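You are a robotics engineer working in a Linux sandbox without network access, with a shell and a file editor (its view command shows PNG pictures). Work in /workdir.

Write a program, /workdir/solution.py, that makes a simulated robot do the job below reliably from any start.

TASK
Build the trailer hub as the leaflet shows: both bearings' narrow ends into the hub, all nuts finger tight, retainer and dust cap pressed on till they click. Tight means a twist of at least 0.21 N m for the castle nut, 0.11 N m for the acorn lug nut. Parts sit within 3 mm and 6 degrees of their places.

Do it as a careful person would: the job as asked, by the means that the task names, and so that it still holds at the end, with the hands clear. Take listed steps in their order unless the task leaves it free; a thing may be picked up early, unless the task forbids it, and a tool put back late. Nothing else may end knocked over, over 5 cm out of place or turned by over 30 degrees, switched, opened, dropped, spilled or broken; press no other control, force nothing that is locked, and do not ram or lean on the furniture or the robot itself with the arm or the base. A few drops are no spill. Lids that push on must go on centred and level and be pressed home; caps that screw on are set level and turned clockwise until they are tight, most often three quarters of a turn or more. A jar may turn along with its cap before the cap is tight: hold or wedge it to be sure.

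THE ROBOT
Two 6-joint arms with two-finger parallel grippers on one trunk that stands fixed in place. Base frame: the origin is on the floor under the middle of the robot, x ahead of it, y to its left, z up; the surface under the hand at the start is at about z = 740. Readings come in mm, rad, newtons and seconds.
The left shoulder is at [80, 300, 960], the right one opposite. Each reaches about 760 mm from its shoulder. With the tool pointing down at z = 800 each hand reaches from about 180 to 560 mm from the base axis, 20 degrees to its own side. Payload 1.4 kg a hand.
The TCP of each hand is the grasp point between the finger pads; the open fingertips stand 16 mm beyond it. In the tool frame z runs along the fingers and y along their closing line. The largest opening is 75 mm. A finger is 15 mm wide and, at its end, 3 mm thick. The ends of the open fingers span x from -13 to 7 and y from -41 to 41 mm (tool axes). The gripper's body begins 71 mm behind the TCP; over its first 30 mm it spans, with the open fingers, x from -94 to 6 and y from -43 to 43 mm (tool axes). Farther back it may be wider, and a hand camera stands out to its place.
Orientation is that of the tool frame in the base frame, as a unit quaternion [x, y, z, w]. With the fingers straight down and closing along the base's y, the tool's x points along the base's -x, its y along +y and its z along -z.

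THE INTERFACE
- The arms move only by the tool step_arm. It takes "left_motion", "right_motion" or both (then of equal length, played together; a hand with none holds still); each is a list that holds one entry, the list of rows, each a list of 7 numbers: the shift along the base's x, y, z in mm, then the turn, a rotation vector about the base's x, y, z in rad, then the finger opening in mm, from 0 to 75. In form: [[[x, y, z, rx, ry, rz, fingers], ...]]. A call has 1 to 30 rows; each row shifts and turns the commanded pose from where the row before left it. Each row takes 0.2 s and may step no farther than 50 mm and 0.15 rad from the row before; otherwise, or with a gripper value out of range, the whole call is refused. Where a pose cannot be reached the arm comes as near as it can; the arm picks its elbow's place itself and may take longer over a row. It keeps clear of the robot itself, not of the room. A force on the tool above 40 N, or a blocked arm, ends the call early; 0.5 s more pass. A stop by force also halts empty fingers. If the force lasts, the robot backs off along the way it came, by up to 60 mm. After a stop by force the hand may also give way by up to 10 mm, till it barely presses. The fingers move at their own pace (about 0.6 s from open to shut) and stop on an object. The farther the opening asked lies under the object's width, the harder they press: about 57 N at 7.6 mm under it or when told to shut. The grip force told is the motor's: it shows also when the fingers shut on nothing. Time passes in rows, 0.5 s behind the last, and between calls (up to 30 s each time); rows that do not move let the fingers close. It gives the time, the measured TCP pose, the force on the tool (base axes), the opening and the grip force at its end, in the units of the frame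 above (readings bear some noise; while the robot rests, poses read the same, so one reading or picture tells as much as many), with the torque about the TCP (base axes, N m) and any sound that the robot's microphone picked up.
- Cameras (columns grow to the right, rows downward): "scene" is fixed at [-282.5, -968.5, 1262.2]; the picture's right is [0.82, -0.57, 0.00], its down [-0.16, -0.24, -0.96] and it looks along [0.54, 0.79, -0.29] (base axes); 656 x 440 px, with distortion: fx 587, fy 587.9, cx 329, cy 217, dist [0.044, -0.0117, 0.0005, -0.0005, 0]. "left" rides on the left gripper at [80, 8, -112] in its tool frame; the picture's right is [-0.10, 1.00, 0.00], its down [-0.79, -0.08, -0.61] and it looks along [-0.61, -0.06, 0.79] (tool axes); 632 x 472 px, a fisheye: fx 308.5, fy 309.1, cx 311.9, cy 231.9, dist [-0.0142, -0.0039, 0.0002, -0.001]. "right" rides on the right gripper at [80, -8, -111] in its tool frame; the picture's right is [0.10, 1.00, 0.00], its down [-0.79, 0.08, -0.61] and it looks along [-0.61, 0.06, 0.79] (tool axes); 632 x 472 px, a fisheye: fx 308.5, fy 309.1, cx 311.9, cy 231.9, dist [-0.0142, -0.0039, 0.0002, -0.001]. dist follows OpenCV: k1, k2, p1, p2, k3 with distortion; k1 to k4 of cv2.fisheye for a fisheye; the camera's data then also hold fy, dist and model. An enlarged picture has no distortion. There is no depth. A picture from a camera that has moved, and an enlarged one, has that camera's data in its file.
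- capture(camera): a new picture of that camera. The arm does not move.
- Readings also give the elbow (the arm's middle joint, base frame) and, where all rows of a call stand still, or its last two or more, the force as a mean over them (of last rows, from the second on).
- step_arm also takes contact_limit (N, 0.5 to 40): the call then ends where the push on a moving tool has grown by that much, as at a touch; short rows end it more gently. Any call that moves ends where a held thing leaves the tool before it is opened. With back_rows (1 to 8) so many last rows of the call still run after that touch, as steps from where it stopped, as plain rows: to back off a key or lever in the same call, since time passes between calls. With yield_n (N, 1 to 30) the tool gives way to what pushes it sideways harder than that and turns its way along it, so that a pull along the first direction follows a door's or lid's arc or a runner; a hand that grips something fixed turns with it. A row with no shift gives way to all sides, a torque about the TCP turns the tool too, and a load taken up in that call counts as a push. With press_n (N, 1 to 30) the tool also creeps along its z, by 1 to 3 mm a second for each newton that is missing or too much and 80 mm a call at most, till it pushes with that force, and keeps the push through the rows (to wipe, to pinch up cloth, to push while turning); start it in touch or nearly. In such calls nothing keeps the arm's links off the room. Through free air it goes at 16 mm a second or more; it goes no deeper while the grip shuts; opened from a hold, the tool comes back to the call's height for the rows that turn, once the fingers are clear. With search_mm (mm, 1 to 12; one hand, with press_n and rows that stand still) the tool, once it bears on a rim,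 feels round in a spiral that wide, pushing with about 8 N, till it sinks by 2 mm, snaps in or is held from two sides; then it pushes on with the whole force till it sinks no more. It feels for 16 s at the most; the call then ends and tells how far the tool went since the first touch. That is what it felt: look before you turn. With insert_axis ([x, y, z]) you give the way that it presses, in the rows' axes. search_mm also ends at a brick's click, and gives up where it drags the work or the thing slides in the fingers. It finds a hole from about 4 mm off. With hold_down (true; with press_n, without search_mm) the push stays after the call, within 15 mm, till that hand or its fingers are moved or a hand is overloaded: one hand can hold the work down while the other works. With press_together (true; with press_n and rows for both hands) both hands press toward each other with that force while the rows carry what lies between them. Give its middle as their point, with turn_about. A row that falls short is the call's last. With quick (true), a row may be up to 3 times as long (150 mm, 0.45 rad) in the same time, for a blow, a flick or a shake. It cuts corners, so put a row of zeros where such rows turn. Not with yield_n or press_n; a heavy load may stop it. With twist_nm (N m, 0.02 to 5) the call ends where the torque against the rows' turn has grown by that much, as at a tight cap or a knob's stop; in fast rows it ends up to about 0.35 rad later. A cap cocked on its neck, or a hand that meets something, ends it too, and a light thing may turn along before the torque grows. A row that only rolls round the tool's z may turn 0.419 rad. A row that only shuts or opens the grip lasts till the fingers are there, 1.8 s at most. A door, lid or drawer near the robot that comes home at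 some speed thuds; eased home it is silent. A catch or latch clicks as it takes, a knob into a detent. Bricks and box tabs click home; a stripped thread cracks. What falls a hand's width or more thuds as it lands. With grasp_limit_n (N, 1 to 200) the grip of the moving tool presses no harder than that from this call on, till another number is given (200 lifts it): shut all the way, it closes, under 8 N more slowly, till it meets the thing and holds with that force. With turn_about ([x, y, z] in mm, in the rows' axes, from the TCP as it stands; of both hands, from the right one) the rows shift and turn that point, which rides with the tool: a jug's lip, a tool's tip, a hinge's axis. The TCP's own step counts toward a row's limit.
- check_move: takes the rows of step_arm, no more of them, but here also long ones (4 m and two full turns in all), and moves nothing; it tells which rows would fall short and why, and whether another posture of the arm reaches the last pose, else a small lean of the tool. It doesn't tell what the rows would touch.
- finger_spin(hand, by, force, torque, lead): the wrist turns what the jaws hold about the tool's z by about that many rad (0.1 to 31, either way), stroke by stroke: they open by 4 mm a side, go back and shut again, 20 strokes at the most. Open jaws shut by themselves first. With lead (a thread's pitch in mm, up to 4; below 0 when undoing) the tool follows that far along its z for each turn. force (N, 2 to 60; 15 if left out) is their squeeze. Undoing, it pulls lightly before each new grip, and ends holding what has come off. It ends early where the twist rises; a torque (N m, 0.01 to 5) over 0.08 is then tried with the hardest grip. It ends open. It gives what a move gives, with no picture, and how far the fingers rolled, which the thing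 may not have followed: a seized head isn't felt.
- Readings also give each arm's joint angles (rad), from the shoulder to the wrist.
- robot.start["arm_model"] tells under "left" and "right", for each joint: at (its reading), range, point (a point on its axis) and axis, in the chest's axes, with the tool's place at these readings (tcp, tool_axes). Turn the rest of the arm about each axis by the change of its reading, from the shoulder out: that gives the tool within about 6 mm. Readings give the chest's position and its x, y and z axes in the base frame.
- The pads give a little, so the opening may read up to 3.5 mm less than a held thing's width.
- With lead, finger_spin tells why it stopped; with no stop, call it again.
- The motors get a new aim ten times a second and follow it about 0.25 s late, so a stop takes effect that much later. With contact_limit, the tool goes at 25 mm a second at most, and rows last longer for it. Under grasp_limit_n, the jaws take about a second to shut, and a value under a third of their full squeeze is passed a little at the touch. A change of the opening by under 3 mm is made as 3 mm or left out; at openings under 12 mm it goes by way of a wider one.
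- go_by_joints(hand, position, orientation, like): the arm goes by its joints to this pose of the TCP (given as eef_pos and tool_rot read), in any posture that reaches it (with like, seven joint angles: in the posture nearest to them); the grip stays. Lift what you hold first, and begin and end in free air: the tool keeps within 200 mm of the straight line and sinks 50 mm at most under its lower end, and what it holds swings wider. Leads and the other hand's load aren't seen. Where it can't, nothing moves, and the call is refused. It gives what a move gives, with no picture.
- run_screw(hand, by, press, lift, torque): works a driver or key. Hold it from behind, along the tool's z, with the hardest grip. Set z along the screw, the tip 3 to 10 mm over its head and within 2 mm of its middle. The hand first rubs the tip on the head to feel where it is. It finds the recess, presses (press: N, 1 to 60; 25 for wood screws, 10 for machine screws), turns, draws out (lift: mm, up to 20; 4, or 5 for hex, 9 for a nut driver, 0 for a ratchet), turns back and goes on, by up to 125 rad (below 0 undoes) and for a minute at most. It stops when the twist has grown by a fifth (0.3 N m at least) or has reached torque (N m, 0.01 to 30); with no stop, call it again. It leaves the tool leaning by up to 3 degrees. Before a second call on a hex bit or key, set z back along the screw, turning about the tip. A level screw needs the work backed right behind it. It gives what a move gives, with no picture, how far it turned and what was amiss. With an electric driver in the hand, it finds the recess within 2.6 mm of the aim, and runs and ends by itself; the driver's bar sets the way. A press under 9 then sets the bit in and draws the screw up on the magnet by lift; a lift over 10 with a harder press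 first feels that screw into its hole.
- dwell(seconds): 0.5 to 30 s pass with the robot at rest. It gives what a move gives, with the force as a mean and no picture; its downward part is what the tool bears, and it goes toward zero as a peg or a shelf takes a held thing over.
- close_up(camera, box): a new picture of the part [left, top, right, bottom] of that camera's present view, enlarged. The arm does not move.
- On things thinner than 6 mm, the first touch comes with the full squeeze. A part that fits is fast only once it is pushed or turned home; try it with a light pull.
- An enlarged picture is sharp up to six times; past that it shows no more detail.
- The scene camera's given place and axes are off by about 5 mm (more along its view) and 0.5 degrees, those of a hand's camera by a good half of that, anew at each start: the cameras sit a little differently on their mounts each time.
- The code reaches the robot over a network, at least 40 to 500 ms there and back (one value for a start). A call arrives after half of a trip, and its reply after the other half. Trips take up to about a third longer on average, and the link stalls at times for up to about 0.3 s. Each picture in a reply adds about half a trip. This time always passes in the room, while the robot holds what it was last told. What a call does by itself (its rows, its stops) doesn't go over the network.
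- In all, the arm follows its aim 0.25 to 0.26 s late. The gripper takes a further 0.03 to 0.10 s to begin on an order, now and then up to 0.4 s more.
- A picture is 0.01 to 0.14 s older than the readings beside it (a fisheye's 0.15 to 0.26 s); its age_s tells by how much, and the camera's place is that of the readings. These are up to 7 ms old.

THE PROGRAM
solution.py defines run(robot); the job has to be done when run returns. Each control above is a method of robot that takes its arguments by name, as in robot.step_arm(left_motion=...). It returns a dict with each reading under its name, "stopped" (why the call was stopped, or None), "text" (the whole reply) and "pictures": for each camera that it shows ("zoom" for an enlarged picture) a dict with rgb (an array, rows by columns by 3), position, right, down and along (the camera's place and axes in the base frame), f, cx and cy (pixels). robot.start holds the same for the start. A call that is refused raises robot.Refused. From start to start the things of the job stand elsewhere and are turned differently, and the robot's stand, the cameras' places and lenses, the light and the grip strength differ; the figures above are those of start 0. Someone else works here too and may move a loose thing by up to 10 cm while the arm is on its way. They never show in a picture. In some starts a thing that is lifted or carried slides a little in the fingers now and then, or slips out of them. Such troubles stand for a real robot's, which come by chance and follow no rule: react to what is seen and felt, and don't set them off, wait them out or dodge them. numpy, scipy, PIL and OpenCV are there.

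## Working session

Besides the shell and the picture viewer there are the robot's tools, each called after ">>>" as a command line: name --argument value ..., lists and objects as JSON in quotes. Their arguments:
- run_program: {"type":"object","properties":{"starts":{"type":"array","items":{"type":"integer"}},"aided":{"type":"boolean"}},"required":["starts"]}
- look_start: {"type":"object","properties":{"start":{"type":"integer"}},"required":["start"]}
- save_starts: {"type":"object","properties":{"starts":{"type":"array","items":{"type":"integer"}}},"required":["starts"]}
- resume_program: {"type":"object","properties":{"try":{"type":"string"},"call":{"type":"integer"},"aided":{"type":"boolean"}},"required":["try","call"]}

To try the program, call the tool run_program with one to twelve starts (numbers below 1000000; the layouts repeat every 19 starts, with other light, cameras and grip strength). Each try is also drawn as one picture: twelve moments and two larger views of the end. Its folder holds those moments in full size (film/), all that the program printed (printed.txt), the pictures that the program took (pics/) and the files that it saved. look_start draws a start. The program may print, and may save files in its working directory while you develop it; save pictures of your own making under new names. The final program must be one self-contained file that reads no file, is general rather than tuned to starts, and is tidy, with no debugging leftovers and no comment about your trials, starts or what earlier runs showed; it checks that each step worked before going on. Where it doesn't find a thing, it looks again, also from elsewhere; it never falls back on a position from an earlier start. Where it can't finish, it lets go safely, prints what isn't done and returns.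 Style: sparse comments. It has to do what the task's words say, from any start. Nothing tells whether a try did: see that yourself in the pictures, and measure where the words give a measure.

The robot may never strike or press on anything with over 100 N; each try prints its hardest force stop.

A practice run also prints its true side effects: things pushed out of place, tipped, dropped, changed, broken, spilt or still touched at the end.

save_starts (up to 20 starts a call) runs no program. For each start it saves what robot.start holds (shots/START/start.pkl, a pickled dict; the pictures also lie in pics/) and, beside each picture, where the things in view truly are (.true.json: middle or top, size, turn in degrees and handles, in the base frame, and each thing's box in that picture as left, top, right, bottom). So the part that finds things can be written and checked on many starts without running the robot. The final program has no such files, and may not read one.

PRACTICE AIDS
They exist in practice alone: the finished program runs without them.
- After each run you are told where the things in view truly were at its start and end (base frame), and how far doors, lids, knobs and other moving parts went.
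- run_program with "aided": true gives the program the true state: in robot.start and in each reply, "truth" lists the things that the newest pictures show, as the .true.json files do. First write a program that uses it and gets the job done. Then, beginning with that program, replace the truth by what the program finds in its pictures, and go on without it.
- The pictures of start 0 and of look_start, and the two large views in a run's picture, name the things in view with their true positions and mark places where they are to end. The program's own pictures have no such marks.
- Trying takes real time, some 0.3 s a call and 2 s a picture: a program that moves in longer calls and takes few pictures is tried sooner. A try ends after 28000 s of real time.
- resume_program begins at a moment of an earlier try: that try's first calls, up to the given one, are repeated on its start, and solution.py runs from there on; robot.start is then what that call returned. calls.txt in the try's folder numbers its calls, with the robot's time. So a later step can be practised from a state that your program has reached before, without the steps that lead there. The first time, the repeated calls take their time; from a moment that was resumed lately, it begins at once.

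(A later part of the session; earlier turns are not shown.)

```bash
cd /workdir && cat src/7_skills.py
```

```text
# ---------------------------------------------------------------- taking and setting down

LEANS = np.r_[-175:180:10, -90, 0, 90, 180] * DEGREE
Grasp = collections.namedtuple("Grasp", "cost tool gape")


class Missing(Trouble):
    """A thing is not where it was believed to be."""

    def __init__(self, thing):
        super().__init__("cannot find the " + thing.kind.name)
        self.thing = thing


class Blocked(Trouble):
    """No hand can get at a thing."""


def endwise(hold):
    return abs(hold.axis[1]) > 0.7


def lean_of(hold):
    """How far the tool leans from the axis of what it holds, in whole steps of five degrees."""
    return 180 if endwise(hold) else 5 * round(math.atan2(-hold.axis[0], -hold.axis[2]) / DEGREE / 5)


def cheapest(grasps):
    best = min(grasps, key=lambda grasp: grasp.cost, default=None)
    if best is None:
        raise Trouble("no free grasp")
    return best


def comfort(postures):
    return 0.4 * abs(postures[0][5]) + 4 * max(0, 0.35 - ease(postures).min())


class Handling(Survey):
    @staticmethod
    def pinches(thing, suits):
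        """The ways to pinch a thing with the jaws square to it, as (cost, tool axes, point, width)."""
        kind, axis = thing.kind, thing.pose.axis
        lying, level = abs(axis[2]) < 0.6, kind.posed(thing.centre, axis).R
        frame, step = (thing.pose.R, 60) if kind.sides == 6 and not lying else (level, 20)
        width = 2 * kind.radius if lying and kind.sides == 6 else kind.width
        places = (20, 14, 25) if kind is lug and lying else (kind.pinch,)
        for lean, spin in itertools.product(LEANS, range(0, 360, step)):
            if suits(round(lean / DEGREE)):
                R = frame @ tool_axes(spin * DEGREE, lean)
                if R[2, 2] < -0.55 and abs(R[2, 1]) < (0.4 if lying else 0.65):
                    for place in places:
                        yield 2 * abs(R[2, 1]) * (1 + 2 * lying) + 0.6 * (place != places[0]), R, thing.pose @ (place * Z), width
        if kind is lug and lying and suits(180):
            for lean, spin in itertools.product(np.arange(-50, 51, 10) * DEGREE, (-np.pi / 2, np.pi / 2)):
                yield 3, level @ about(1, -np.pi / 2) @ tool_axes(spin, lean), thing.centre, kind.height

    def grasps(self, hand, thing, suits=lambda lean: True):
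        """The free grasps of a thing; the fingers open less wide and go less deep where there is little room."""
        flat = thing.kind is washer and thing.pose.axis[2] > 0.6 and thing.pose.p[2] < self.ground(thing.centre) + 4
        floor, found = self.ground(thing.centre) + (0.3 if flat else 1.8), []
        ways = [(cost, Pose(point - R @ PINCH, R), width) for cost, R, point, width in self.pinches(thing, suits)]
        ways = [way for way in ways if min(ease(inverse(hand.side, way[1].shifted(h * Z))) for h in (0, 45)) > 0.04]
        for extra, play, back in ((0, 14, 0), (1, 8, 0), (2.5, 6, 0 if flat else 2.5)):
            left = []
            for width in {way[2] for way in ways}:
                gape, group = min(75.0, width + play), [way for way in ways if way[2] == width]
                tips = gripper_balls(hand.side, gape)[:12]
                tools = [tool.shifted(-back * tool.axis) for _, tool, _ in group]
                tools = [tool.shifted(-np.clip((floor - ((tool @ tips[:, :3])[:, 2] - tips[:, 3]).min()) / -tool.axis[2], 0, 8 - back)
                                      * (tool.axis if abs(tool.R[2, 1]) > 0.2 else Z * tool.axis[2])) for tool in tools]
                postures = np.array([[inverse(hand.side, tool.shifted(h * Z)) for h in (0, 10, 25, 45)] for tool in tools])
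                rooms = self.room(hand, postures.reshape(-1, 6), gape, [thing], laden=False).reshape(-1, 4)
                for way, tool, q, room in zip(group, tools, postures, rooms):
                    if room[0] > 0.2 and room[1:].min() > 1.2:
                        cost = way[0] + extra + comfort(q) + 0.25 * max(0, 9 - room[1:].min())
                        found.append(Grasp(cost + self.random.uniform(0, self.setbacks), tool, gape))
                    elif room.min() > -8:
                        left.append(way)
            ways = left
        return found

    def see(self, hand, thing, reach, picture=None, others=()):
        """The pose of a thing that lies within reach mm of its believed place."""
        kind = thing.kind
        picture = picture or hand.look((thing.centre, kind.span + reach + 10))
        ray = unit(thing.centre - picture.pose.p)
        poses, tilt = kind.spins(thing.pose), angle(thing.pose.axis, Z)
        if abs(thing.pose.axis[2]) < 0.6:
            poses += [thing.pose.turned(about(2, a), thing.centre) for a in (-0.2, 0.2, *(np.pi,) * (reach > 8))]
        elif 0.07 < tilt < 1:
            poses += kind.spins(thing.pose.turned(swing(thing.pose.axis, Z), thing.centre))
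        guesses = [pose.shifted(ray * depth) for pose in poses for depth in ((0, -8, 8) if reach > 8 else (0,))]
        others = self.screens(hand) + list(others) + ([(STAND[4:5], self.stand.pose)] if self.on_spindle(thing.centre) else [])
        pose, score = locate(picture, kind, guesses, reach, (4, 0.06), others, tries=5 if reach > 8 else 3)
        log('  see', kind.name, pose and (pose.p - thing.pose.p, round(angle(pose.axis, Z) / DEGREE, 1)), score)  #dev
        if score < 0.4:
            raise Missing(thing)
        return kind.nearest(pose, thing.pose)

    def on_spindle(self, point):
        return np.linalg.norm((point - self.stand.pose.p)[:2]) < 22

    def feel(self, hand, picture, others=()):
        """Measure anew how the held thing sits in the fingers."""
        kind = hand.held.kind
        if kind is seal and hand.width < 45:
            squash = hand.width / 50
            kind = Kind(kind.name, [Squashed(SEAL[0], (1.3 - 0.3 * squash, squash, 1))], 27, kind.height)
            across = unit(np.cross(hand.hold.axis, np.cross(Y, hand.hold.axis)))
            hand.hold = Pose(hand.hold.p, np.c_[np.cross(across, hand.hold.axis), across, hand.hold.axis])
        others, guess = [self.screens(hand)[0], *others], hand.part
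        pose, score = locate(picture, kind, kind.spins(guess) if kind is hub else [guess], 5, (3, 0.08), others)
        if score < 0.5:
            tipped = [guess.turned(turn(hand.pose.R[:, 1] * a), hand.pose @ PINCH) for a in np.arange(-0.6, 0.7, 0.15)]
            pose, score = max((pose, score), locate(picture, kind, tipped, 12, (3, 0.08), others), key=lambda fit: fit[1])
        if score < 0.3:
            raise Trouble("cannot make out the " + kind.name)
        hold = hand.pose.inv @ kind.nearest(pose, guess)
        log('  feel', kind.name, hold.p - hand.hold.p, rotvec(swing(hand.hold.axis, hold.axis)) / DEGREE, score, 'w', hand.width)  #dev
        hand.hold = hold

    @staticmethod
    def grasped(hand, kind):
        if kind is seal:
            return hand.reply[hand.name + "_gripper_force"] > 0.8
        return 0.8 * kind.width - 2 < hand.width < 2 * max(kind.radius, kind.middle) + 2

    def take(self, hand, thing, choices):
        """Pick a thing up by the best of the grasps that choices(thing) offers."""
        kind = thing.kind
        self.make_way(hand)
        grasp = cheapest(choices(thing))
        for _ in range(3):
            hand.opening = grasp.gape
            self.travel(hand, grasp.tool.shifted(45 * Z))
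            self.take_bearings(hand, thing, self.see(hand, thing, 24))
            before = grasp.tool
            grasp = cheapest(g._replace(cost=g.cost + 3 * angle(g.tool.R[:, 0], before.R[:, 0])) for g in choices(thing))
            if np.linalg.norm(rotvec(grasp.tool.R @ before.R.T)) < 0.4:
                break
        else:
            raise Trouble("no steady grasp")
        tool, hand.opening = grasp.tool, grasp.gape
        hold = tool.inv @ thing.pose
        hand.line(tool.shifted(14 * Z))
        seen = self.see(hand, thing, 7)
        if angle(seen.axis, thing.pose.axis) < 4 * DEGREE and abs(seen.axis[2]) > 0.6:
            seen = seen.turned(swing(seen.axis, thing.pose.axis), seen @ (kind.middle * Z))
        tool = seen @ hold.inv
        hand.line(tool.shifted(1.5 * Z), step=6)
        hand.settle(tool, weights=(0.6, 0.6, 1), rounds=3)
        if kind is washer and thing.pose.p[2] < self.ground(thing.centre) + 4:
            self.touch_down(hand, PINCH, 6)
        log('  gripping, miss', hand.pose.inv @ tool.p)  #dev
        hand.grip(34 if kind is seal else 0, 30 if kind is cap else 200)
        hand.held, hand.hold = thing, hand.pose.inv @ seen
        self.withdraw(hand)
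        log('  lifted', kind.name, 'w', hand.width, hand.reply[hand.name + '_gripper_force'])  #dev
        if not self.grasped(hand, kind):
            raise Trouble("missed the " + kind.name)
        self.feel(hand, hand.look((hand.part @ (kind.middle * Z), kind.span + 18)))

    def withdraw(self, hand, rise=40):
        """Go straight up, and on till the fingers and what they hold are clear of the spindle."""
        low = hand.part.p if hand.held else hand.pose @ (16 * Z)
        if self.on_spindle(low):
            rise = max(rise, TABLE + 164 - low[2])
        rise = max(np.arange(rise, 0, -5), key=lambda h: ease(inverse(hand.side, hand.pose.shifted(h * Z))) > -0.08)
        hand.line(hand.pose.shifted(rise * Z), step=12)

    def take_bearings(self, hand, thing, seen):
        """Make the hand's reckoning agree with the known place of a thing that it sees from near by."""
        kind, centre = thing.kind, seen @ (thing.kind.middle * Z)
        known = thing.centre.copy()
        if np.linalg.norm(centre[:2] - known[:2]) > 16:
            known[:2] = centre[:2]
        hand.register(centre, known)
        for level in (Z, -Z):
            if angle(seen.axis, level) < 4 * DEGREE:
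                seen = seen.turned(swing(seen.axis, level), centre)
        thing.pose = seen.shifted(known - centre)

    @staticmethod
    def touch_down(hand, point, most, step=4.0):
        """Go down gently till something bears."""
        for _ in range(int(most / step) + 1):
            height = (hand.pose @ point)[2]
            hand.dip(step, point, 1.0)
            if height - (hand.pose @ point)[2] < 0.4 * step:
                break
        hand.relax()

    def let_go(self, hand, rise=45):
        thing, hand.held = hand.held, None
        thing.pose = hand.pose @ hand.hold
        hand.grip(max(hand.width, thing.kind.width) + 9)
        self.withdraw(hand, rise)

    def free_spots(self, thing):
        """Places with nothing near, on the bare table or the bare board."""
        spots = np.array([(x, y, self.ground(np.array([x, y, 0]))) for x in range(270, 560, 22) for y in range(-160, 520, 22)])
        solids = [s for s in self.solids(self.left, [thing]) if s[7] < TABLE + 130]
        reach, free = thing.kind.span + 20, []
        for spot in spots[np.linalg.norm(spots[:, :2] - self.stand.pose.p[:2], axis=1) > 125 + thing.kind.span]:
            ring = [(x, y, 0) for x, y in polygon(reach - 8, 8)] + spot
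            higher = [s for s in solids if s[8] > spot[2] + 1]
            clear = min(gaps(np.array([[[*spot[:2], min(s[8], spot[2] + 60), 0]]]), [s])[0] for s in higher)
            on_mat = self.mat[tuple(cell_of(ring).round().astype(int).T)].all()
            if clear > reach and on_mat and all(self.ground(p) == spot[2] for p in ring):
                free.append((spot, clear))
        return free

    def setting(self, hand, hold, rest):
        """The best (cost, tool pose) to set a held thing down as rest lies, turned about its axis at will."""
        kind, best = rest.kind, None
        lying, hold = abs(rest.pose.axis[2]) < 0.6, self.squared(hold)
        for spin in range(0, 360, 180 if lying and not endwise(hold) else 30):
            tool = kind.posed(rest.centre, rest.pose.axis, spin * DEGREE) @ hold.inv
            postures = np.array([inverse(hand.side, tool.shifted(h * Z)) for h in (2, 40)])
            cost = comfort(postures) + endwise(hold) * 2 * angle(tool.axis, -Z)
            if tool.R[2, 2] < -0.55 and ease(postures).min() > 0.05 and (not best or cost < best[0]):
                gape = 10 + (kind.height if endwise(hold) else kind.width)
                low, high = self.room(hand, postures, gape, [rest], laden=False)
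                if low > -1 and high > 10:
                    best = cost, tool
        return best

    @staticmethod
    def squared(hold):
        """The same hold with the thing's y as near as can be to the closing line."""
        line = X if endwise(hold) else Y
        across = unit(line - hold.axis * (hold.axis @ line))
        return Pose(hold.p, np.c_[np.cross(across, hold.axis), across, hold.axis])

    def handiness(self, thing):
        """How ill a thing lies for the left hand to take it from above; naught is best."""
        leans = [abs(lean_of(grasp.tool.inv @ thing.pose)) for grasp in self.grasps(self.left, thing, lambda lean: abs(lean) < 140)]
        return min(leans) / 20 if leans else 9 + np.linalg.norm(thing.centre - self.stand.centre) / 100

    def rests(self, thing, worth):
        """Free places for a thing, with ways for it to lie there, in the order of their worth."""
        kind, up, rests = thing.kind, thing.pose.axis[2], []
        spots = sorted(self.free_spots(thing), key=lambda free: self.random.uniform(0, 60) - min(free[1], 70)
                       + 0.4 * abs(np.linalg.norm(free[0][:2] - shoulder(1)[:2]) - 390)
                       + 0.25 * np.linalg.norm(free[0] - thing.centre))
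        for k, (spot, _) in enumerate(spots[:24]):
            toward = bearing_of(shoulder(1) - spot) + (0, 1.3, 0, -1.3, 0, np.pi)[k % 6] + self.random.uniform(-0.6, 0.6)
            level = np.array([math.cos(toward), math.sin(toward), 0])
            for axis in [Z] if up > 0.6 and kind is not lug else [Z, level] if up > -0.6 or kind is lug else [level, -Z]:
                rest = Thing(kind, kind.posed(spot + kind.rise(axis) * Z, axis, np.pi / 6))
                self.things[self.things.index(thing)] = rest
                rests.append((worth(rest) + len(rests) / 30, rest))
                self.things[self.things.index(rest)] = thing
        return sorted(rests, key=lambda rest: rest[0])

    def best_setting(self, hand, hold, rests):
        fits = ((value, self.setting(hand, hold, rest)) for value, rest in rests)
        found = list(itertools.islice(((value + fit[0], fit[1]) for value, fit in fits if fit), 3))
        return min(found, key=lambda fit: fit[0]) if found else None

    def restage(self, thing, worth):
        """Move a thing, with either hand, to a free place and a way of lying that worth(thing) rates best."""
        rests = self.rests(thing, worth)

        def choices(hand):
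            settings, options = {}, []
            for grasp in self.grasps(hand, thing):
                hold = grasp.tool.inv @ thing.pose
                way = lean_of(hold), round(hold.axis[1])
                if way not in settings:
                    settings[way] = self.best_setting(hand, hold, rests)
                if settings[way]:
                    options.append(grasp._replace(cost=grasp.cost + settings[way][0] + angle(grasp.tool.axis, -Z)))
            return options

        plans = [(cheapest(options).cost, hand) for hand in self.hands for options in [choices(hand)] if options]
        if not plans:
            raise Blocked("cannot get at the " + thing.kind.name)
        hand = min(plans, key=lambda plan: plan[0])[1]
        log('restage', thing.kind.name, thing.centre, [(round(float(c), 1), h.name) for c, h in plans], 'rests', np.array([r[0] for r in rests[:6]]))  #dev
        self.take(hand, thing, lambda _: choices(hand))
        self.put(hand, rests)

    def put(self, hand, rests):
        thing, plan = hand.held, self.best_setting(hand, hand.hold, rests)
        if not plan:
            raise Trouble("nowhere to put the " + thing.kind.name)
        tool = plan[1]
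        self.travel(hand, tool.shifted(35 * Z))
        hand.line(tool.shifted(8 * Z), step=10)
        self.touch_down(hand, hand.hold.p, 24)
        self.let_go(hand)
        seen = self.see(hand, thing, 12)
        centre = seen @ (thing.kind.middle * Z)
        thing.pose = seen.shifted((self.ground(centre) + thing.kind.rise(seen.axis) - centre[2]) * Z)
        log('  put', thing.kind.name, thing.centre, thing.pose.axis)  #dev
```

```bash
cd /workdir && cat src/8_fit.py; cat dev/aid.py dev/devtools.py dev/x15.py build.py
```

```text
# ---------------------------------------------------------------- putting the parts on

class Step:
    """How a part goes on, in heights of its lower face: where it meets a rim, is let go and ends."""

    def __init__(self, kind, mouth, low, seat, lean=12, over=164.0, twist=0.0):
        self.kind, self.mouth, self.low, self.seat = kind, mouth, low, seat
        self.lean, self.over, self.twist, self.stud, self.clicked = lean, over, twist, None, False


STEPS = [Step(seal, 67.8, 58.5, 57.4, lean=-15), Step(inner, 130.9, 80, 67.8), Step(hub, None, 59, 57.5, over=167),
         Step(outer, 130.9, 125.8, 117.7), Step(washer, 149.3, 139, 132.2), Step(castle, 149.3, 144.5, 135, twist=0.36),
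         Step(retainer, 151.3, 142, 138.3, over=168), Step(cap, 132.5, 129.7, 128.5, over=168),
         *(Step(lug, 128, 119, 109.6, over=150, twist=0.24) for _ in STUDS)]
GAP = 3.0
PITCH = 1.5
SIXTH = np.pi / 3
HEADINGS = np.arange(36) * 10 * DEGREE
Wrench = collections.namedtuple("Wrench", "hold gape first span")


def runs(free):
    """For each of a ring of places, how many free ones follow it downward and upward."""
    twice = np.r_[free, free].astype(int)
    count = lambda row: int(np.cumprod(row[1:len(free)]).sum())
    return [(count(twice[i + len(free)::-1]), count(twice[i:])) for i in range(len(free))]


class Assembly(Handling):
    def base(self, step, hub_pose=None):
        """The pose, at the table's level, of the axis that a step's part goes on."""
        if step.kind is not lug and hub_pose is None:
            return self.stand.pose
        offset = STUDS[step.stud] * [1, 1, 0] if step.kind is lug else np.zeros(3)
        return (hub_pose or self.hub.pose) @ Pose(offset - 57.5 * Z)

    def sight(self, hand, step, picture):
        """The step's axis as a picture shows it."""
        others = self.screens(hand) + [(t.kind.shape, t.pose) for t in self.mounted if t is not self.hub]
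        if not self.hub:
            ray = unit(self.stand.centre - picture.pose.p)
            pose, score = locate(picture, stand, [self.stand.pose.shifted(ray * d) for d in (0, -6, 6)], 8, (8, 0.04), others)
            log('  stand', pose and pose @ (130 * Z) - self.stand.pose @ (130 * Z))  #dev
            if score < 0.3:
                raise Trouble("cannot make out the stand")
            self.sightings.append((hand, hand.read, self.stand, hand.pose.inv @ pose))
            return pose
        others = [(STAND[4:5], self.stand.pose)] + others[:2 if hand.held else 1] + [
            (t.kind.shape, t.pose) for t in self.mounted if t.kind in (castle, retainer, cap, lug)]
        ray = unit(self.hub.centre - picture.pose.p)
        pose, score = locate(picture, hub, [self.hub.pose.shifted(ray * d) for d in (0, -5, 5)], 8, (6, 0.04), others)
        if score < 0.65:
            pose, score = locate(picture, hub, hub.spins(self.hub.pose), 12, (6, 0.04), others, tries=4)
        if score < 0.4:
            raise Trouble("cannot make out the hub")
        pose = hub.nearest(pose, self.hub.pose)
        spun = about(2, bearing_of(pose.R[:, 0]) - bearing_of(self.hub.pose.R[:, 0]))
        log('  hub', pose @ (90 * Z) - self.hub.pose @ (90 * Z), 'tilt', angle(pose.axis, Z) / DEGREE, 'spun', rotvec(spun)[2] / DEGREE, score)  #dev
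        for thing in self.mounted:
            if thing.kind in (hub, lug):
                thing.pose = thing.pose.turned(spun, self.stand.pose.p)
        return self.base(step, pose)

    def view_of_work(self, hand, step):
        spots = [(self.hub.pose @ (55 * Z), 85) if self.hub else (self.stand.pose @ ((step.mouth or 70) * 0.6 * Z), 100)]
        if hand.held:
            spots.append((hand.part @ (step.kind.middle * Z), step.kind.span + 10))
        return hand.look(*spots)

    def headings(self, hand, step, hold, heights, opening):
        """The postures, at some heights, that hold a part on its axis at each heading, and which of them are free."""
        base, hold = Pose(self.base(step).p), self.squared(hold)
        tools = [[base @ Pose(h * Z, about(2, heading)) @ hold.inv for h in heights] for heading in HEADINGS]
        postures = np.array([[inverse(hand.side, tool) for tool in column] for column in tools])
        free = ease(postures).min(1) > 0.04
        if free.any():
            rooms = self.room(hand, postures[free].reshape(-1, 6), opening, laden=False)
            free[free] = rooms.reshape(-1, len(heights)).min(1) > 0.8
        return postures, free

    def behind_cap(self, point, eye):
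        return any(CAP[0].hides(t.pose.inv @ [point], t.pose.inv @ eye)[0] for t in self.mounted if t.kind is cap)

    def approach(self, hand, step, hold):
        """The best (cost, tool pose) from which to bring a part down, held so."""
        postures, free = self.headings(hand, step, hold, (step.over, (step.over + step.low) / 2, step.low), step.kind.width + 6)
        options = []
        for q, ok, (down, up) in zip(postures, free, runs(free)):
            eye = forward(hand.side, q[-1]) @ hand.mount.p
            if ok and not (step.kind is lug and self.behind_cap(self.base(step) @ (129 * Z), eye)):
                tool, cost = forward(hand.side, q[0]), comfort(q) + 0.3 * max(0, 3 - min(down, up))
                if step.kind is hub:
                    # A stud that points away from the shoulder would be hard to reach.
                    cost += 0.6 * math.cos(5 * (bearing_of((tool @ hold).R[:, 0]) - bearing_of(tool.p - shoulder(hand.side))))
                options.append((cost, tool))
        return min(options, key=lambda option: option[0]) if options else None

    def mountable(self, step, most):
        """A function that lists, for a thing, the left hand's grasps with which it can go on."""
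        @functools.lru_cache(None)
        def cost_of(lean):
            if not -50 <= lean <= most or (step.kind is hub and not 0 <= lean <= 25):
                return None
            R = tool_axes(0, lean * DEGREE)
            found = self.approach(self.left, step, Pose(max(step.kind.pinch, 7) * Z - R @ PINCH, R).inv)
            return found and found[0] + abs(lean - step.lean) / 16

        return lambda thing: [grasp._replace(cost=grasp.cost + cost_of(lean_of(grasp.tool.inv @ thing.pose)))
                              for grasp in self.grasps(self.left, thing, lambda lean: cost_of(lean) is not None)]

    def align(self, hand, step, height, aside=0.0, tolerance=0.9):
        """Bring the held part level and on its axis, as far over a height as the shoulder will then lower it."""
        for attempt in range(5):
            picture = self.view_of_work(hand, step)
            self.feel(hand, picture)
            part, target = hand.part, self.sight(hand, step, picture)
            place = target @ (height * Z) - GAP * hand.drift(hand.hold.p)[:3] + aside * unit(hand.pose.R[:, 0] * [1, 1, 0])
            miss, tilt = part.p - place, angle(part.axis, target.axis)
            log('  align', miss, tilt / DEGREE); import devtools; devtools.compare(hand, step, target)  #dev
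            if np.linalg.norm(miss[:2]) < tolerance + 0.15 * attempt and abs(miss[2]) < 2 and tilt < 1.8 * DEGREE:
                break
            goal = Pose(place, swing(part.axis, target.axis) @ part.R) @ hand.hold.inv
            if np.linalg.norm(miss) > 3 or tilt > 2 * DEGREE:
                hand.line(goal, step=10)
            hand.settle(goal, hand.hold.p, rounds=3)
        return target

    @staticmethod
    def height(hand, target):
        return (target.inv @ hand.part.p)[2]

    def wriggle(self, hand, wobble):
        """Turn the held part to and fro and round a small spiral, bearing on it lightly, so that it finds its way."""
        start, pivot = hand.pose, hand.part.p
        phases = np.linspace(0, 1, 17)[1:]
        for extent in (0.4, 0.25, 0.12, 0.0):
            poses = [start.turned(about(2, -extent * math.sin(2 * np.pi * t)), pivot)
                     .shifted(wobble * math.sin(np.pi * t) * np.array([math.cos(12 * t), math.sin(12 * t), 0])) for t in phases]
            postures = np.array([inverse(hand.side, pose) for pose in poses])
            rooms = self.room(hand, np.vstack([hand.q, postures]), hand.width, laden=False)
            if ease(postures).min() > -0.02 and rooms.min() > min(rooms[0], 3) - wobble - 0.5:
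                break
        hand.follow(postures, rest=1, force=-4 * Z)

    def sink(self, hand, target, height, stride):
        """Lower the held part along its axis to a height; tells whether it got there."""
        catches = 0
        for _ in range(40):
            before = self.height(hand, target)
            depth = min(stride, before - height + 1.5)
            if before < height + 0.5 or catches > 2:
                break
            if stride < 5:
                hand.dip(depth, hand.hold.p)
            else:
                hand.line(Pose(target @ ((before - depth) * Z), hand.part.R) @ hand.hold.inv, step=6, rest=1)
            log('  sink', target.inv @ hand.part.p, hand.force)  #dev
            if before - self.height(hand, target) < 0.4 * depth:
                catches += 1
                self.wriggle(hand, 1.2 * catches)
                log('  wriggled', target.inv @ hand.part.p, hand.force)  #dev
        hand.relax()
        return self.height(hand, target) < height + 0.5

    def enter(self, hand, step):
        """Feed the held part in past its rim; where it will not go, try a little to either side."""
        depth = min(6.0, step.mouth - step.low)
        for aside in (0, -1.6, 1.6, -3, 3):
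            target = self.align(hand, step, step.mouth, aside)
            hand.dip(self.height(hand, target) - step.mouth + 1, hand.hold.p)
            self.sink(hand, target, step.mouth - depth, 3.5)
            picture = self.view_of_work(hand, step)
            self.feel(hand, picture)
            target = self.sight(hand, step, picture)
            height = self.height_seen(hand.part, step.kind, target, picture)
            log('  entered', target.inv @ hand.part.p, 'height', height, 'tilt', angle(hand.part.axis, target.axis) / DEGREE); import devtools; devtools.compare(hand, step, target)  #dev
            if height < step.mouth - 0.6 * depth and angle(hand.part.axis, target.axis) < 8 * DEGREE:
                return target
            hand.line(hand.pose.shifted((step.mouth + GAP + 1 - min(height, step.mouth)) * Z), step=4)
        raise Trouble("the " + step.kind.name + " will not go on")

    @staticmethod
    def height_seen(pose, kind, target, picture):
        """The height of a part on an axis, by its line of sight more than by its apparent size."""
        centre, ray = target.inv @ (pose @ (kind.middle * Z)), unit(pose.p - picture.pose.p) @ target.R
        slide = -(centre[:2] @ ray[:2]) / (ray[:2] @ ray[:2] + 0.3)
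        return centre[2] + slide * ray[2] - kind.middle

    def bring_on(self, step):
        hand = self.left
        plan = self.approach(hand, step, hand.hold)
        if not plan:
            raise Trouble("held badly")
        self.travel(hand, plan[1])
        if step.kind is hub:
            self.feel(hand, hand.look((hand.part @ (50 * Z), 90)))
            target = self.stand.pose
            goal = Pose(target @ (155 * Z), swing(hand.part.axis, Z) @ hand.part.R) @ hand.hold.inv
            hand.line(goal, step=8)
            hand.settle(goal, hand.hold.p, rounds=3)
        else:
            top = 151.5 if step.kind is cap else 149.3
            if step.kind is not lug and step.mouth < top - 5:
                target = self.align(hand, step, top, tolerance=2.2)
                if not self.sink(hand, target, step.mouth + GAP + 3, 16):
                    raise Trouble("caught on the spindle")
            target = self.enter(hand, step)
        if step.low < (step.mouth or 200) - 7 and not self.sink(hand, target, step.low, 14 if step.kind in (hub, inner) else 3.5):
            if self.height(hand, target) > step.low + 4 and step.kind in (hub, seal):
                raise Trouble("caught on the spindle")

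    def wrench(self, step):
        """The hold on a nut with which the hand can turn it farthest, and the heading to start from."""
        best = None
        for play, lean in itertools.product((15, 10), np.arange(-10, 41, 5)):
            R, gape = tool_axes(0, lean * DEGREE), step.kind.width + play
            hold = Pose((24 if step.kind is lug else 9) * Z - R @ PINCH, R).inv
            postures, free = self.headings(self.left, step, hold, (step.seat, step.seat + 7), gape)
            for i, (down, _) in enumerate(runs(free)):
                worth = min(down, 19) + play / 2 - abs(lean - 10) / 8 - comfort(postures[i]) - comfort(postures[i - down])
                worth -= 8 * (down < 7)
                if free[i] and down >= 4 and (not best or worth > best[0]):
                    best = worth, Wrench(hold, gape, HEADINGS[i], min(down, 19) * 10 * DEGREE)
        if not best:
            raise Trouble("no room to turn the " + step.kind.name)
        log('  wrench', lean_of(best[1].hold), best[1].gape, best[1].first / DEGREE, best[1].span / DEGREE)  #dev
        return best[1]

    def stroke(self, hand, arc, squeeze, twist, pace=0.135):
        """Shut the fingers on a nut and turn it clockwise; tells how far, and whether the nut held them back."""
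        start, pivot, stopped = hand.pose, hand.part.p, False
        postures = [inverse(hand.side, start.turned(about(2, -a), pivot).shifted(-a * PITCH / 2 / np.pi * Z))
                    for a in np.linspace(0, arc, int(abs(arc) / pace) + 2)[1:]]
        hand.opening = 0.0
        try:
            hand.follow(postures, wait=5, rest=1, force=-1.5 * Z, grasp_limit_n=squeeze, twist_nm=twist)
        except Trouble as trouble:
            stopped = "torque" in str(trouble)
            if not stopped and "left the tool" not in str(trouble):
                raise
        turned = arc / 2 - wrapped(rotvec(hand.pose.R @ start.R.T)[2] + arc / 2)
        log('  stroke', turned / DEGREE, stopped, 'w', hand.width, 'drift', hand.part.p - pivot, hand.reply['left_ft_torque']); import devtools; devtools.tell(hand, 'nut', above=830)  #dev
        return turned, stopped

    def start_thread(self, step):
        """Give a nut that has just been put on as much of a turn as there is room for."""
        hand = self.left
        hand.hold = self.squared(hand.hold)
        free = self.headings(hand, step, hand.hold, (step.low,), step.kind.width + 8)[1]
        room = runs(free)[round(bearing_of(hand.part.R[:, 0]) / DEGREE / 10) % 36][0]
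        if room > 2 and abs(lean_of(hand.hold)) < 30:
            self.stroke(hand, min(room - 2, 12) * 10 * DEGREE, 200, 0.15)

    def regrip(self, nut, wrench, near):
        """Bring the open fingers round a nut's flats, as far back as they may go; tells by how much they fall short."""
        hand, slack = self.left, max(0.1, SIXTH - wrench.span + 0.2)
        hand.opening = wrench.gape

        def shortfall():
            return max(-0.1, (wrench.first - bearing_of(nut.pose.R[:, 0]) + slack) % SIXTH - slack)

        for attempt in range(4):
            short = shortfall()
            goal = Pose(nut.pose.p, about(2, wrench.first - short)) @ wrench.hold.inv
            if attempt:
                hand.line(goal, step=8)
            elif near:
                back = (wrench.first - short - bearing_of((hand.pose @ wrench.hold).R[:, 0]) + 1) % (2 * np.pi) - 1
                hand.follow([inverse(hand.side, goal.turned(about(2, -a), nut.pose.p))
                             for a in np.linspace(back, 0, int(abs(back) / 0.25) + 2)[1:]], wait=3, quick=True, grasp_limit_n=200)
            else:
                self.travel(hand, max((goal.shifted(h * Z) for h in (20, 13, 6)), key=lambda pose: ease(inverse(hand.side, pose)) > 0))
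            seen = self.see(hand, nut, 8, others=[(t.kind.shape, t.pose) for t in self.mounted if t.kind is cap])
            nut.pose = Pose(seen.p, about(2, bearing_of(seen.R[:, 0])))
            miss = (hand.pose @ wrench.hold).inv @ nut.pose
            log('  regrip', miss.p, wrapped(6 * bearing_of(miss.R[:, 0])) / 6 / DEGREE)  #dev
            room = 3.5 + attempt / 2
            if (abs(miss.p) < (room, (wrench.gape - nut.kind.width) / 2 - 2, room)).all() and abs(wrapped(6 * (short - shortfall()))) < 1.2:
                hand.hold = hand.pose.inv @ nut.pose
                return short
        raise Trouble("cannot get a grip on the " + nut.kind.name)

    def screw(self, step, nut):
        """Run a nut down with a light grip, stroke by stroke, and tighten it slowly till it twice stops the hand."""
        hand, kind, wrench = self.left, step.kind, self.wrench(step)
        stiff, stops, total = False, 0, 0.0
        while total < 20 * np.pi:
            expected = bearing_of(nut.pose.R[:, 0])
            arc = (wrench.span // SIXTH * SIXTH or wrench.span) - self.regrip(nut, wrench, total > 0)
            lag = wrapped(bearing_of(nut.pose.R[:, 0]) - expected)
            if stiff or (total > 0 and lag > 0.2):
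                turned, stiff = self.stroke(hand, np.clip(arc, 0.3, 0.7), 200, step.twist, 0.03)
                stops = (stops + 1) * (stiff and abs(hand.width - kind.width) < 2.5)
            else:
                turned, stiff = self.stroke(hand, max(arc, 0.3), 270 / kind.radius, 0.16)
                stiff = stiff or hand.width > kind.width + 0.8
            nut.pose = Pose(nut.pose.p - turned * PITCH / 2 / np.pi * Z, about(2, bearing_of((hand.pose @ wrench.hold).R[:, 0])))
            total += max(turned, 0.5)
            if stops > 1:
                hand.grip(wrench.gape)
                return self.withdraw(hand, 30)
        raise Trouble("the " + kind.name + " does not come tight")

    def press_home(self, step):
        """Press on a part with the fingertips till it clicks."""
        hand, tip = self.left, np.array([2.0, 0, 16])
        top = step.seat + step.kind.height
        options = [self.approach(hand, Step(step.kind, None, top + 3, 0, over=top + 20), Pose(-R @ tip, R).inv)
                   for R in (tool_axes(0, lean * DEGREE) for lean in (0, 10, 20, 30))]
        if not any(options):
            raise Trouble("no room to press the " + step.kind.name)
        tool = min(((plan[0] + 0.5 * k, plan[1]) for k, plan in enumerate(options) if plan), key=lambda plan: plan[0])[1]
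        hand.opening = 25.0 if step.kind is retainer else 13.0
        self.travel(hand, tool)
        target = self.sight(hand, step, self.view_of_work(hand, step))
        goal = Pose(target @ (top * Z) - 5 * hand.drift(tip)[:3] - tool.R @ tip, tool.R)
        hand.line(goal, step=8)
        hand.settle(goal, tip, rounds=3)
        self.touch_down(hand, tip, 10)
        hand.heard = []
        with contextlib.suppress(Trouble):
            for force in (10, 18, 25, 31, 36):
                hand.push(force, tip)
                log('  push', force, target.inv @ (hand.pose @ tip), hand.force, hand.heard)  #dev
                if hand.heard:
                    break
        hand.relax()
        hand.line(hand.pose.shifted(25 * Z), step=10)
        return bool(hand.heard)




from lib import *
import lib
STANDS=[(445,97),(505,150),(400,250),(445,150),(500,300),(490,310),(480,275),(510,215),(455,285),(535,145),(430,280),(450,140),(500,210),(440,100),(435,150),(455,100),(500,150),(490,220),(440,260)]
import pickle,os,re
def layout(): return int(re.search(r'start(\d+)',os.getcwd()).group(1))%19
def kind_of(t):
    n=t['name']
    if 'bearing' in n: return outer if t['tilt']>120 else inner
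    return {'hub grease seal':seal,'alloy wheel hub':hub,'spindle washer':washer,'castle nut':castle,'nut retainer':retainer,'hub dust cap':cap,'acorn lug nut':lug}.get(n)
def from_truth(B,T):
    for t in T:
        k=kind_of(t)
        if k is None: continue
        R=about(2,t['yaw']*DEGREE)
        B.things.append(Thing(k,Pose(np.array(t['centre'])-R@[0,0,k.middle],R)))
def tell(reply,*names):
    for t in reply.get('truth') or []:
        if any(n in t['name'] for n in names): log('   truth',t['name'],t['centre'],'yaw',t['yaw'],'tilt',t['tilt'],t['foot_top_z'])
def state(B):
    return dict(hands=[dict(offsets=h.offsets,mount=(h.mount.p,h.mount.R),given=(h.given.p,h.given.R),aim=h.aim,adrift=h.adrift,opening=h.opening,held=B.things.index(h.held) if h.held else None,hold=(h.hold.p,h.hold.R) if h.hold else None,lens=h.lens) for h in B.hands],
      things=[(t.kind.name,t.pose.p,t.pose.R) for t in B.things],mounted=[(t.kind.name,t.pose.p,t.pose.R) for t in B.mounted],stand=(B.stand.pose.p,B.stand.pose.R),
      sightings=[(h.name,r,s.p,s.R,t.kind.name) for h,r,t,s in B.sightings],mat=B.mat,fixtures=B.fixtures,v=1,unknown=B.unknown,board=B.board and (B.board.pose.p,B.board.pose.R))
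class Counter:
    def __init__(s,robot): s.r=robot; s.n=0; s.start=robot.start; s.Refused=robot.Refused
    def __getattr__(s,k):
        def f(**kw): s.n+=1; return getattr(s.r,k)(**kw)
        return f
def save(B,name):
    pickle.dump(state(B),open(name+'.state','wb')); log('SAVED',name,'after call',B.left.robot.n)
def restore(robot,f,cls):
    S=pickle.load(open(f,'rb')); K={k.name:k for k in vars(lib).values() if isinstance(k,Kind)}
    robot.start['pictures']=dict(left=S['hands'][0]['lens'],right=S['hands'][1]['lens'])
    B=cls(robot); B.unknown=S.get('unknown',[])
    B.things=[Thing(K[n],Pose(p,R)) for n,p,R in S['things']]; B.mounted=[Thing(K[n],Pose(p,R)) for n,p,R in S['mounted']]; B.stand=Thing(stand,Pose(*S['stand']))
    B.mat=S.get('mat') if S.get('mat') is not None else GRID[...,0]>225; B.fixtures=S['fixtures'] if S.get('v') else B.fixtures
    for h,s in zip(B.hands,S['hands']):
        h.offsets,_,h.mount,h.aim,h.adrift,h.opening=s['offsets'],s.get('load',0),Pose(*s['mount']),s['aim'],s['adrift'] or s['held'] is None,s['opening']
        h.given=Pose(*s['given'])
        if not S.get('v'): h.mount=h.mount.shifted(X)
        h.held=None if s['held'] is None else B.things[s['held']]; h.hold=Pose(*s['hold']) if s['hold'] else None
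    B.hub=next((t for t in B.mounted if t.kind is hub),None)
    B.board=Thing(board,Pose(*S['board'])) if S.get('board') else None
    B.sightings=[(getattr(B,n),r,B.board if k==['board'] else B.stand,Pose(p,R)) for n,r,p,R,*k in S['sightings']]
    return B
def find(B,kind): return [t for t in B.things if t.kind is kind][0]
def txt(h): return [l.replace('left_ft_','') for l in h.reply['text'].split('\n') if not re.match('time_s|left_[egj]|left_tool|left_mean|right_|chest|left joints|truth',l)]
def yaw(R): return math.atan2(R[1,0],R[0,0])
import numpy as np, cv2, os, pickle, time
np.set_printoptions(precision=2, suppress=True, linewidth=220)
class D: n=0; on=True; clock=lambda: 0; sink=None; raw=0; keep=True
def fmt(a): return '%.2f'%a if isinstance(a,(float,np.floating)) else a
def log(*a):
    if D.on:
        with open('log.txt','a') as f: print('%6.1f'%D.clock(),*map(fmt,a),file=f)
def overlay(patch,items,label='',size=340):
    import lib
    scale=size/patch.rgb.shape[0]
    im=cv2.resize(patch.rgb[:,:,::-1].copy(),(size,size),interpolation=cv2.INTER_CUBIC if scale>1 else cv2.INTER_AREA)
    im=(255*(im/255.)**0.75).astype(np.uint8)
    for it in items:
        shape,pose=it[:2]; others=it[2] if len(it)>2 else ()
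        P,T=lib.outline_of(shape,pose,patch.pose.p,others)
        if not len(P): continue
        uv,n,_=patch.project(pose@P,T@pose.R.T)
        for (u,v),(a,b) in zip((uv+.5)*scale-.5,n):
            cv2.line(im,(int((u-b)*16),int((v+a)*16)),(int((u+b)*16),int((v-a)*16)),(0,0,255),1,cv2.LINE_AA,4)
    cv2.putText(im,label,(3,14),0,0.45,(0,255,255),1)
    return im
def trace(name,patch,items,score=0):
    if not D.on and D.sink is None: return
    D.n+=1
    im=overlay(patch,items,'%d %s %.2f t%.0f'%(D.n,name,score,D.clock()))
    if D.sink is not None: D.sink.append(im)
    else:
        os.makedirs('tr',exist_ok=True); cv2.imwrite('tr/%03d_%s.jpg'%(D.n,name.replace(' ','')),im)
def keep(obj):
    if D.on and D.keep:
        os.makedirs('raw',exist_ok=True); D.raw+=1; pickle.dump(obj,open('raw/%03d.pkl'%D.raw,'wb'))
def sheet(ims,cols,f='/tmp/m.png',size=None):
    if size: ims=[cv2.resize(i,(size,int(size*i.shape[0]/i.shape[1])),interpolation=cv2.INTER_AREA) for i in ims]
    h=max(i.shape[0] for i in ims); w=max(i.shape[1] for i in ims)
    M=np.zeros(((len(ims)+cols-1)//cols*h,cols*w,3),np.uint8)
    for k,i in enumerate(ims): M[k//cols*h:k//cols*h+i.shape[0],k%cols*w:k%cols*w+i.shape[1]]=i
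    cv2.imwrite(f,M)
def moved(h,before,aims):
    if D.on:
        with open('moves.pkl','ab') as f: pickle.dump(dict(side=h.side,t=h.reply['time_s'],before=before,aim0=h.aim,aims=np.array(aims),read=h.read,held=h.held and h.held.kind.name,adrift=h.adrift,force=h.force,torque=np.array(h.reply[h.name+'_ft_torque']),text=h.reply['text']),f)
def truth_of(hand):
    return getattr(hand,'truth',None) or []
def tell(hand,*names,above=0):
    T=[t for t in hand.reply.get('truth') or [] if any(n in t['name'] for n in names) and t['centre'][2]>above]
    if T: log('     truth',*['%s %s y%d t%d;'%(t['name'][-8:],t['centre'],t['yaw'],t['tilt']) for t in T])
def compare(hand,step,target):
    key={'inner bearing':'bearing','outer bearing':'bearing','hub':'wheel hub'}.get(step.kind.name,step.kind.name)
    c=hand.part@np.array([0,0,step.kind.middle]); T=[t for t in truth_of(hand) if key in t['name']]
    if not T: return
    t=min(T,key=lambda t:np.linalg.norm(np.array(t['centre'])-c)); H=[(t['centre'],t['yaw']) for t in truth_of(hand) if 'wheel hub' in t['name']]
    log('     cmp',step.kind.name,'rel',c-target.p,'true',t['centre'],'tilt',t['tilt'],'hub',H,'toolx',hand.pose.R[:,0])
from aid import *
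import devtools
def run(robot):
  try: go(robot)
  except Exception as e:
    import traceback; log(traceback.format_exc()); print('FAILED',e)
def go(robot):
    robot=Counter(robot); B=restore(robot,'/workdir/runs/041_start2/lugs.state',Assembly); h=B.left
    for k,step in enumerate(STEPS[8:10]):
        far=sorted(range(5),key=lambda i:-np.linalg.norm((B.hub.pose@STUDS[i]-shoulder(1))[:2]))
        step.stud=far[k*4]
        direct=B.mountable(step)
        log('stud',step.stud,B.base(step).p,[(t.centre,len(direct(t))) for t in B.things])
        def worth(t):
            o=direct(t)
            return min(c for c,_ in o) if o else 9
        t=min(B.things,key=lambda t:worth(t)+np.linalg.norm(t.centre-B.stand.pose.p)/300)
        for _ in range(3):
            if direct(t): break
            B.restage(t,worth); tell(vars(h),'lug')
        B.take(h,t,direct); log('lean',lean_of(h.hold)); save(B,'lugheld%d'%k)
        B.bring_on(step); save(B,'lugon%d'%k)
        B.things.remove(t); B.screw(step,t); B.mounted.append(t); save(B,'lugtight%d'%k)
import sys,glob,re
src=''.join(open(f).read() for f in sorted(glob.glob('/workdir/src/*.py')))
open('/workdir/dev/lib.py','w').write(src)
if len(sys.argv)>1 and sys.argv[1]=='final':
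    out=''.join(l for l in src.splitlines(True) if not l.rstrip().endswith('#dev'))
    open('/workdir/solution.py','w').write(out.rstrip()+'\n')
elif len(sys.argv)>1:
    import shutil,time,os
    d='/workdir/dev/snap/%d'%time.time(); os.makedirs(d,exist_ok=True); open(d+'/lib.py','w').write(src)
    open('/workdir/solution.py','w').write("import sys; sys.path[:0]=['%s','/workdir/dev']\nfrom lib import *\nfrom devtools import *\n"%d+open(sys.argv[1]).read())
```

```bash
cd /workdir && cat dev/t_id.py && cat dev/dry.py && cat /tmp/ed.py; ls runs | tail -20; df -h /workdir | tail -1; nproc; free -g
```

```text
from t_survey import *
devtools.D.sink=[]; ims=[]; KINDS=[k for k in dict.fromkeys(PARTS) if k is not hub]
for r in RUNS[int(sys.argv[1]):int(sys.argv[2])]:
    B,V=make(r); T={}
    for v in V:
        for t in v['truth']: T[tuple(t['centre'])]=t
    tb=[t for t in T.values() if 'board' in t['name']][0]; th=[t for t in T.values() if 'wheel hub' in t['name']][0]
    a,b=np.array([tb['centre'],th['centre']])*[1,1,0],np.array([B.board.centre,B.things[0].centre])*[1,1,0]
    R=about(2,bearing_of(b[1]-b[0])-bearing_of(a[1]-a[0])); G=Pose(b.mean(0)-R@a.mean(0),R)
    for v in V:
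        h=v['hand']; h.local=np.zeros(6); p=B.goto(v); B.take_fix(h,p); odd=B.oddities(h,p,np.zeros(GRID.shape[:2],bool))
        spots=[GRID[bl].mean(0) for bl in blobs(shrunk(grown(odd,9),9),40)]
        for k,pt,t in v['zooms']:
            if 'wheel' in t['name']: continue
            c=G@np.array(t['centre']); near=[s for s in spots if np.linalg.norm((s-c)[:2])<25]
            if not near: print(r[-7:],k,t['name'][-8:],c,'NO BLOB'); continue
            B.debug=[]; t0=time.process_time(); w,th=B.identify(h,h.look((pt,60)),near[0],KINDS); th=B.grounded(th,p.pose.p) if w>28 else None; dt=time.process_time()-t0
            want=aid.kind_of(t); rival=max([d for d in B.debug if d[1]!=want.name]); own=max([d for d in B.debug if d[1]==want.name])
            bad=th is None or th.kind is not want or abs(angle(th.pose.axis,Z)/DEGREE-(t['tilt'] if want is not outer else 180-t['tilt']))>6
            if bad or own[0]-rival[0]<25 or own[0]<60 or len(sys.argv)>3:
                print(r[-7:],k,own,'rival',rival,'tilt',t['tilt'],th and (round(angle(th.pose.axis,Z)/DEGREE),th.centre-c),'%.1fs'%dt,'BAD' if bad else '',flush=True); ims.append(devtools.D.sink[-1])
if ims: devtools.sheet(ims,7,'/tmp/m%s.png'%sys.argv[1],size=280)
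import sys,os,time,pickle,types,traceback; sys.path.insert(0,'/workdir/dev')
import lib,devtools,aid,fake
from lib import *
os.makedirs('/tmp/dry',exist_ok=True); os.chdir('/tmp/dry')
TRUTH=pickle.load(open('/workdir/dev/truth.pkl','rb')); hub.weight=0
def send(h,aims,**o):
    B=h.B; qs=[]
    for a in aims:
        f=friction(h.side,h.read); h.read=np.clip(h.read,a+SAG-f,a+SAG+f); qs.append(h.q)
    h.aim=np.array(aims[-1]); B.t+=.2*len(aims)+.7; h.reply=dict(h.reply)
    h.reply[h.name+'_gripper_width']=h.opening if h.opening not in (0,34) else (h.held or B.nut or B.aimed).kind.width
    skip=[t for t in B.things if np.linalg.norm(t.pose@(t.kind.pinch*Z)-h.pose@PINCH)<(14 if t.kind is not hub else 30)]
    if len(qs)>2 and h.opening>0:
        r=B.room(h,np.array(qs),h.width if h.held else h.opening,skip,laden=False).min()
        if r<-3.6: B.bumps.append((round(float(r)),B.step,[f.name for f in traceback.extract_stack()][-5:-2]))
Hand.send=send; Hand.anchor=lambda h:None; Hand.call=lambda h,*a,**k:None
Hand.look=lambda h,*s: (setattr(h.B,'pics',h.B.pics+1),types.SimpleNamespace(pose=h.eye))[1]
Hand.push=lambda h,f,p: h.heard.append('snap')
class Dry(Job):
    nut=aimed=None; step=None
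    def survey(s,first=()): raise Trouble('survey asked')
    def calibrate(s,h): pass
    def see(s,hand,thing,reach,picture=None,others=()): s.pics+=1; s.aimed=thing; return thing.pose
    def feel(s,*a): pass
    def grasped(s,h,k): return True
    def sight(s,hand,step,picture): return s.base(step)
    def inspect(s,step,least=0): return Pose(s.base(step)@(step.seat*Z),s.started.pose.R)
    def touch_down(s,hand,point,most,step=4):
        if hand.held: hand.line(hand.pose.shifted(-8*Z))
    def restage(s,t,w): super().restage(t,w); s.notes.append('re:'+t.kind.name[:3])
    def bring_on(s,step): s.notes.append('%s%+d'%(step.kind.name[:3].upper(),lean_of(s.left.hold))); super().bring_on(step)
    def stroke(s,hand,arc,sq,tw,pace=.135):
        r=super().stroke(hand,arc,sq,tw,pace); s.turned+=r[0]; return r[0],s.turned>4
    def screw(s,step,nut):
        s.nut,s.turned=nut,0; w=s.wrench(step); s.notes.append('w%d/%d'%(w.gape-step.kind.width+.1,w.span/DEGREE+.1)); super().screw(step,nut); s.nut=None
    def fit(s,step): s.step=step.kind.name; s.turned=0; super().fit(step)
    def recover(s,step,t):
        s.notes.append('!!'+str(t))
        if s.setbacks>2: raise KeyError
        super().recover(step,t)
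def make(n,seed=0):
    B=Dry(fake.Fake(n)); B.random=np.random.default_rng(seed); B.t=B.pics=0; B.notes=[]; B.bumps=[]; devtools.D.clock=lambda:B.t
    for h in B.hands: h.B=B
    B.stand=Thing(stand,Pose([*aid.STANDS[n],TABLE])); B.mat=GRID[...,0]>235; B.unknown=[solid([860,200,0],0,1000,(100,240))]; rnd=np.random.default_rng(seed)
    for t in TRUTH[n]:
        k=aid.kind_of(t); c=np.array(t['centre'],float)
        if 'board' in t['name']: B.board=Thing(board,Pose([*c[:2],TABLE],about(2,t['yaw']*DEGREE)))
        elif 'leaflet' in t['name']:
            R=about(2,((t['yaw']+45)%90-45)*DEGREE); x,y,_=R.T@c; x-=min(t['size'][:2])/2+5
            B.unknown=[solid(R@[x+100+14*j,y,TABLE],0,40*j+40,(100-14*j,240),bearing_of(R[:,0])) for j in range(7)]
        elif k:
            tilt=t['tilt'] if k is not outer else 180-t['tilt']
            B.things.append(Thing(k,k.posed(c,about(2,(t['yaw']+(90 if k is lug else 0))*DEGREE+np.pi*seed)@about(1,tilt*DEGREE)@Z,np.pi/6 if k is lug else rnd.uniform(0,6))))
    for t in B.things:
        if .1<angle(t.pose.axis,Z)<1 and t.kind is not lug:
            ups=[a for a in np.arange(36)*10*DEGREE if B.ground(t.centre+about(2,a)@X*t.kind.radius)>TABLE]
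            if ups: t.pose=t.kind.posed(t.centre,about(2,bearing_of(-sum(about(2,a)@X for a in ups)))@about(1,angle(t.pose.axis,Z))@Z)
    for h in B.hands: h.read=inverse(h.side,Pose([380,300*h.side,1000],DOWN))
    for s in STEPS: s.clicked=False
    return B
if __name__=='__main__':
  seed=int(sys.argv[1])
  for n in map(int,sys.argv[2:]):
    os.makedirs('/tmp/dry/%d'%n,exist_ok=True); os.chdir('/tmp/dry/%d'%n); open('log.txt','w'); B=make(n,seed); t0=time.process_time()
    try: B.assemble(); B.leave(); res='OK'
    except Exception as e: res='FAIL '+repr(e); log(traceback.format_exc())
    print(n,len(B.things)+len(B.mounted),res,'t%d p%d cpu%d'%(B.t,B.pics,time.process_time()-t0),' '.join(B.notes)[:330],'BUMPS %s'%sorted(B.bumps)[:1] if B.bumps else '',flush=True)
def sub(f,a,b,n=1):
    f='/workdir/'+f; s=open(f).read(); assert s.count(a)>=1,(f,a); open(f,'w').write(s.replace(a,b) if n==0 else s.replace(a,b,n))
def cut(f,a,b,new):
    f='/workdir/'+f; s=open(f).read(); i=s.index(a); j=s.index(b,i+1) if b else len(s); open(f,'w').write(s[:i]+new+s[j:])
044_start12
044_start13
044_start3
044_start5
044_start6
044_start7
044_start8
044_start9
045_start9
046_start0
046_start1
046_start10
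046_start11
046_start12
046_start15
046_start3
046_start5
046_start6
046_start7
047_start2
/dev/vda        252G  4.0G   78G   5% /
2
               total        used        free      shared  buff/cache   available
Mem:               3           0           3           0           0           3
Swap:              0           0           0
```

```bash
cd /workdir && python3 build.py && cd dev && (timeout 560 python3 t_id.py 0 6 > /tmp/id0.txt 2>&1 & timeout 560 python3 t_id.py 6 12 > /tmp/id1.txt 2>&1; wait); cat /tmp/id0.txt /tmp/id1.txt | cut -c1-190
```

```text
_start0 30  bearing [ 450.78 -175.54  757.  ] NO BLOB
_start0 38  lug nut [403.33  -8.39 752.  ] NO BLOB
_start1 32 (53, 'lug nut', 1) rival (-34, 'retainer', 0) tilt 93 (94, array([-1.89, -0.69,  0.91])) 1.2s 
start11 29 (100, 'washer', 0) rival (47, 'retainer', 1) tilt 0 (8, array([-0.62, -0.23,  2.92])) 0.9s BAD
start11 35  lug nut [373.69  66.71 750.  ] NO BLOB
start12 27 (49, 'lug nut', 2) rival (-3, 'castle nut', 2) tilt 93 (93, array([-0.71,  0.15,  0.75])) 1.4s 
start12 34 (57, 'lug nut', 1) rival (-33, 'washer', 1) tilt 93 (94, array([0.5 , 0.37, 1.14])) 1.0s 
start12 42  lug nut [548.52 199.   759.  ] NO BLOB
start15 26 e washer [ 447.42 -242.74  759.  ] NO BLOB
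_start3 25 e washer [ 414.41 -190.23  759.  ] NO BLOB
_start5 48 (52, 'lug nut', 0) rival (-34, 'retainer', 1) tilt 93 (90, array([ 2.26, -0.54, -0.05])) 1.4s 
_start6 25 (53, 'lug nut', 2) rival (-17, 'castle nut', 2) tilt 93 (96, array([0.1 , 2.05, 1.71])) 1.5s 
_start6 32  bearing [416.95 -34.94 757.  ] NO BLOB
_start7 35  lug nut [538.3   87.41 750.  ] NO BLOB
_start9 42  lug nut [337.52 -89.28 750.  ] NO BLOB
```

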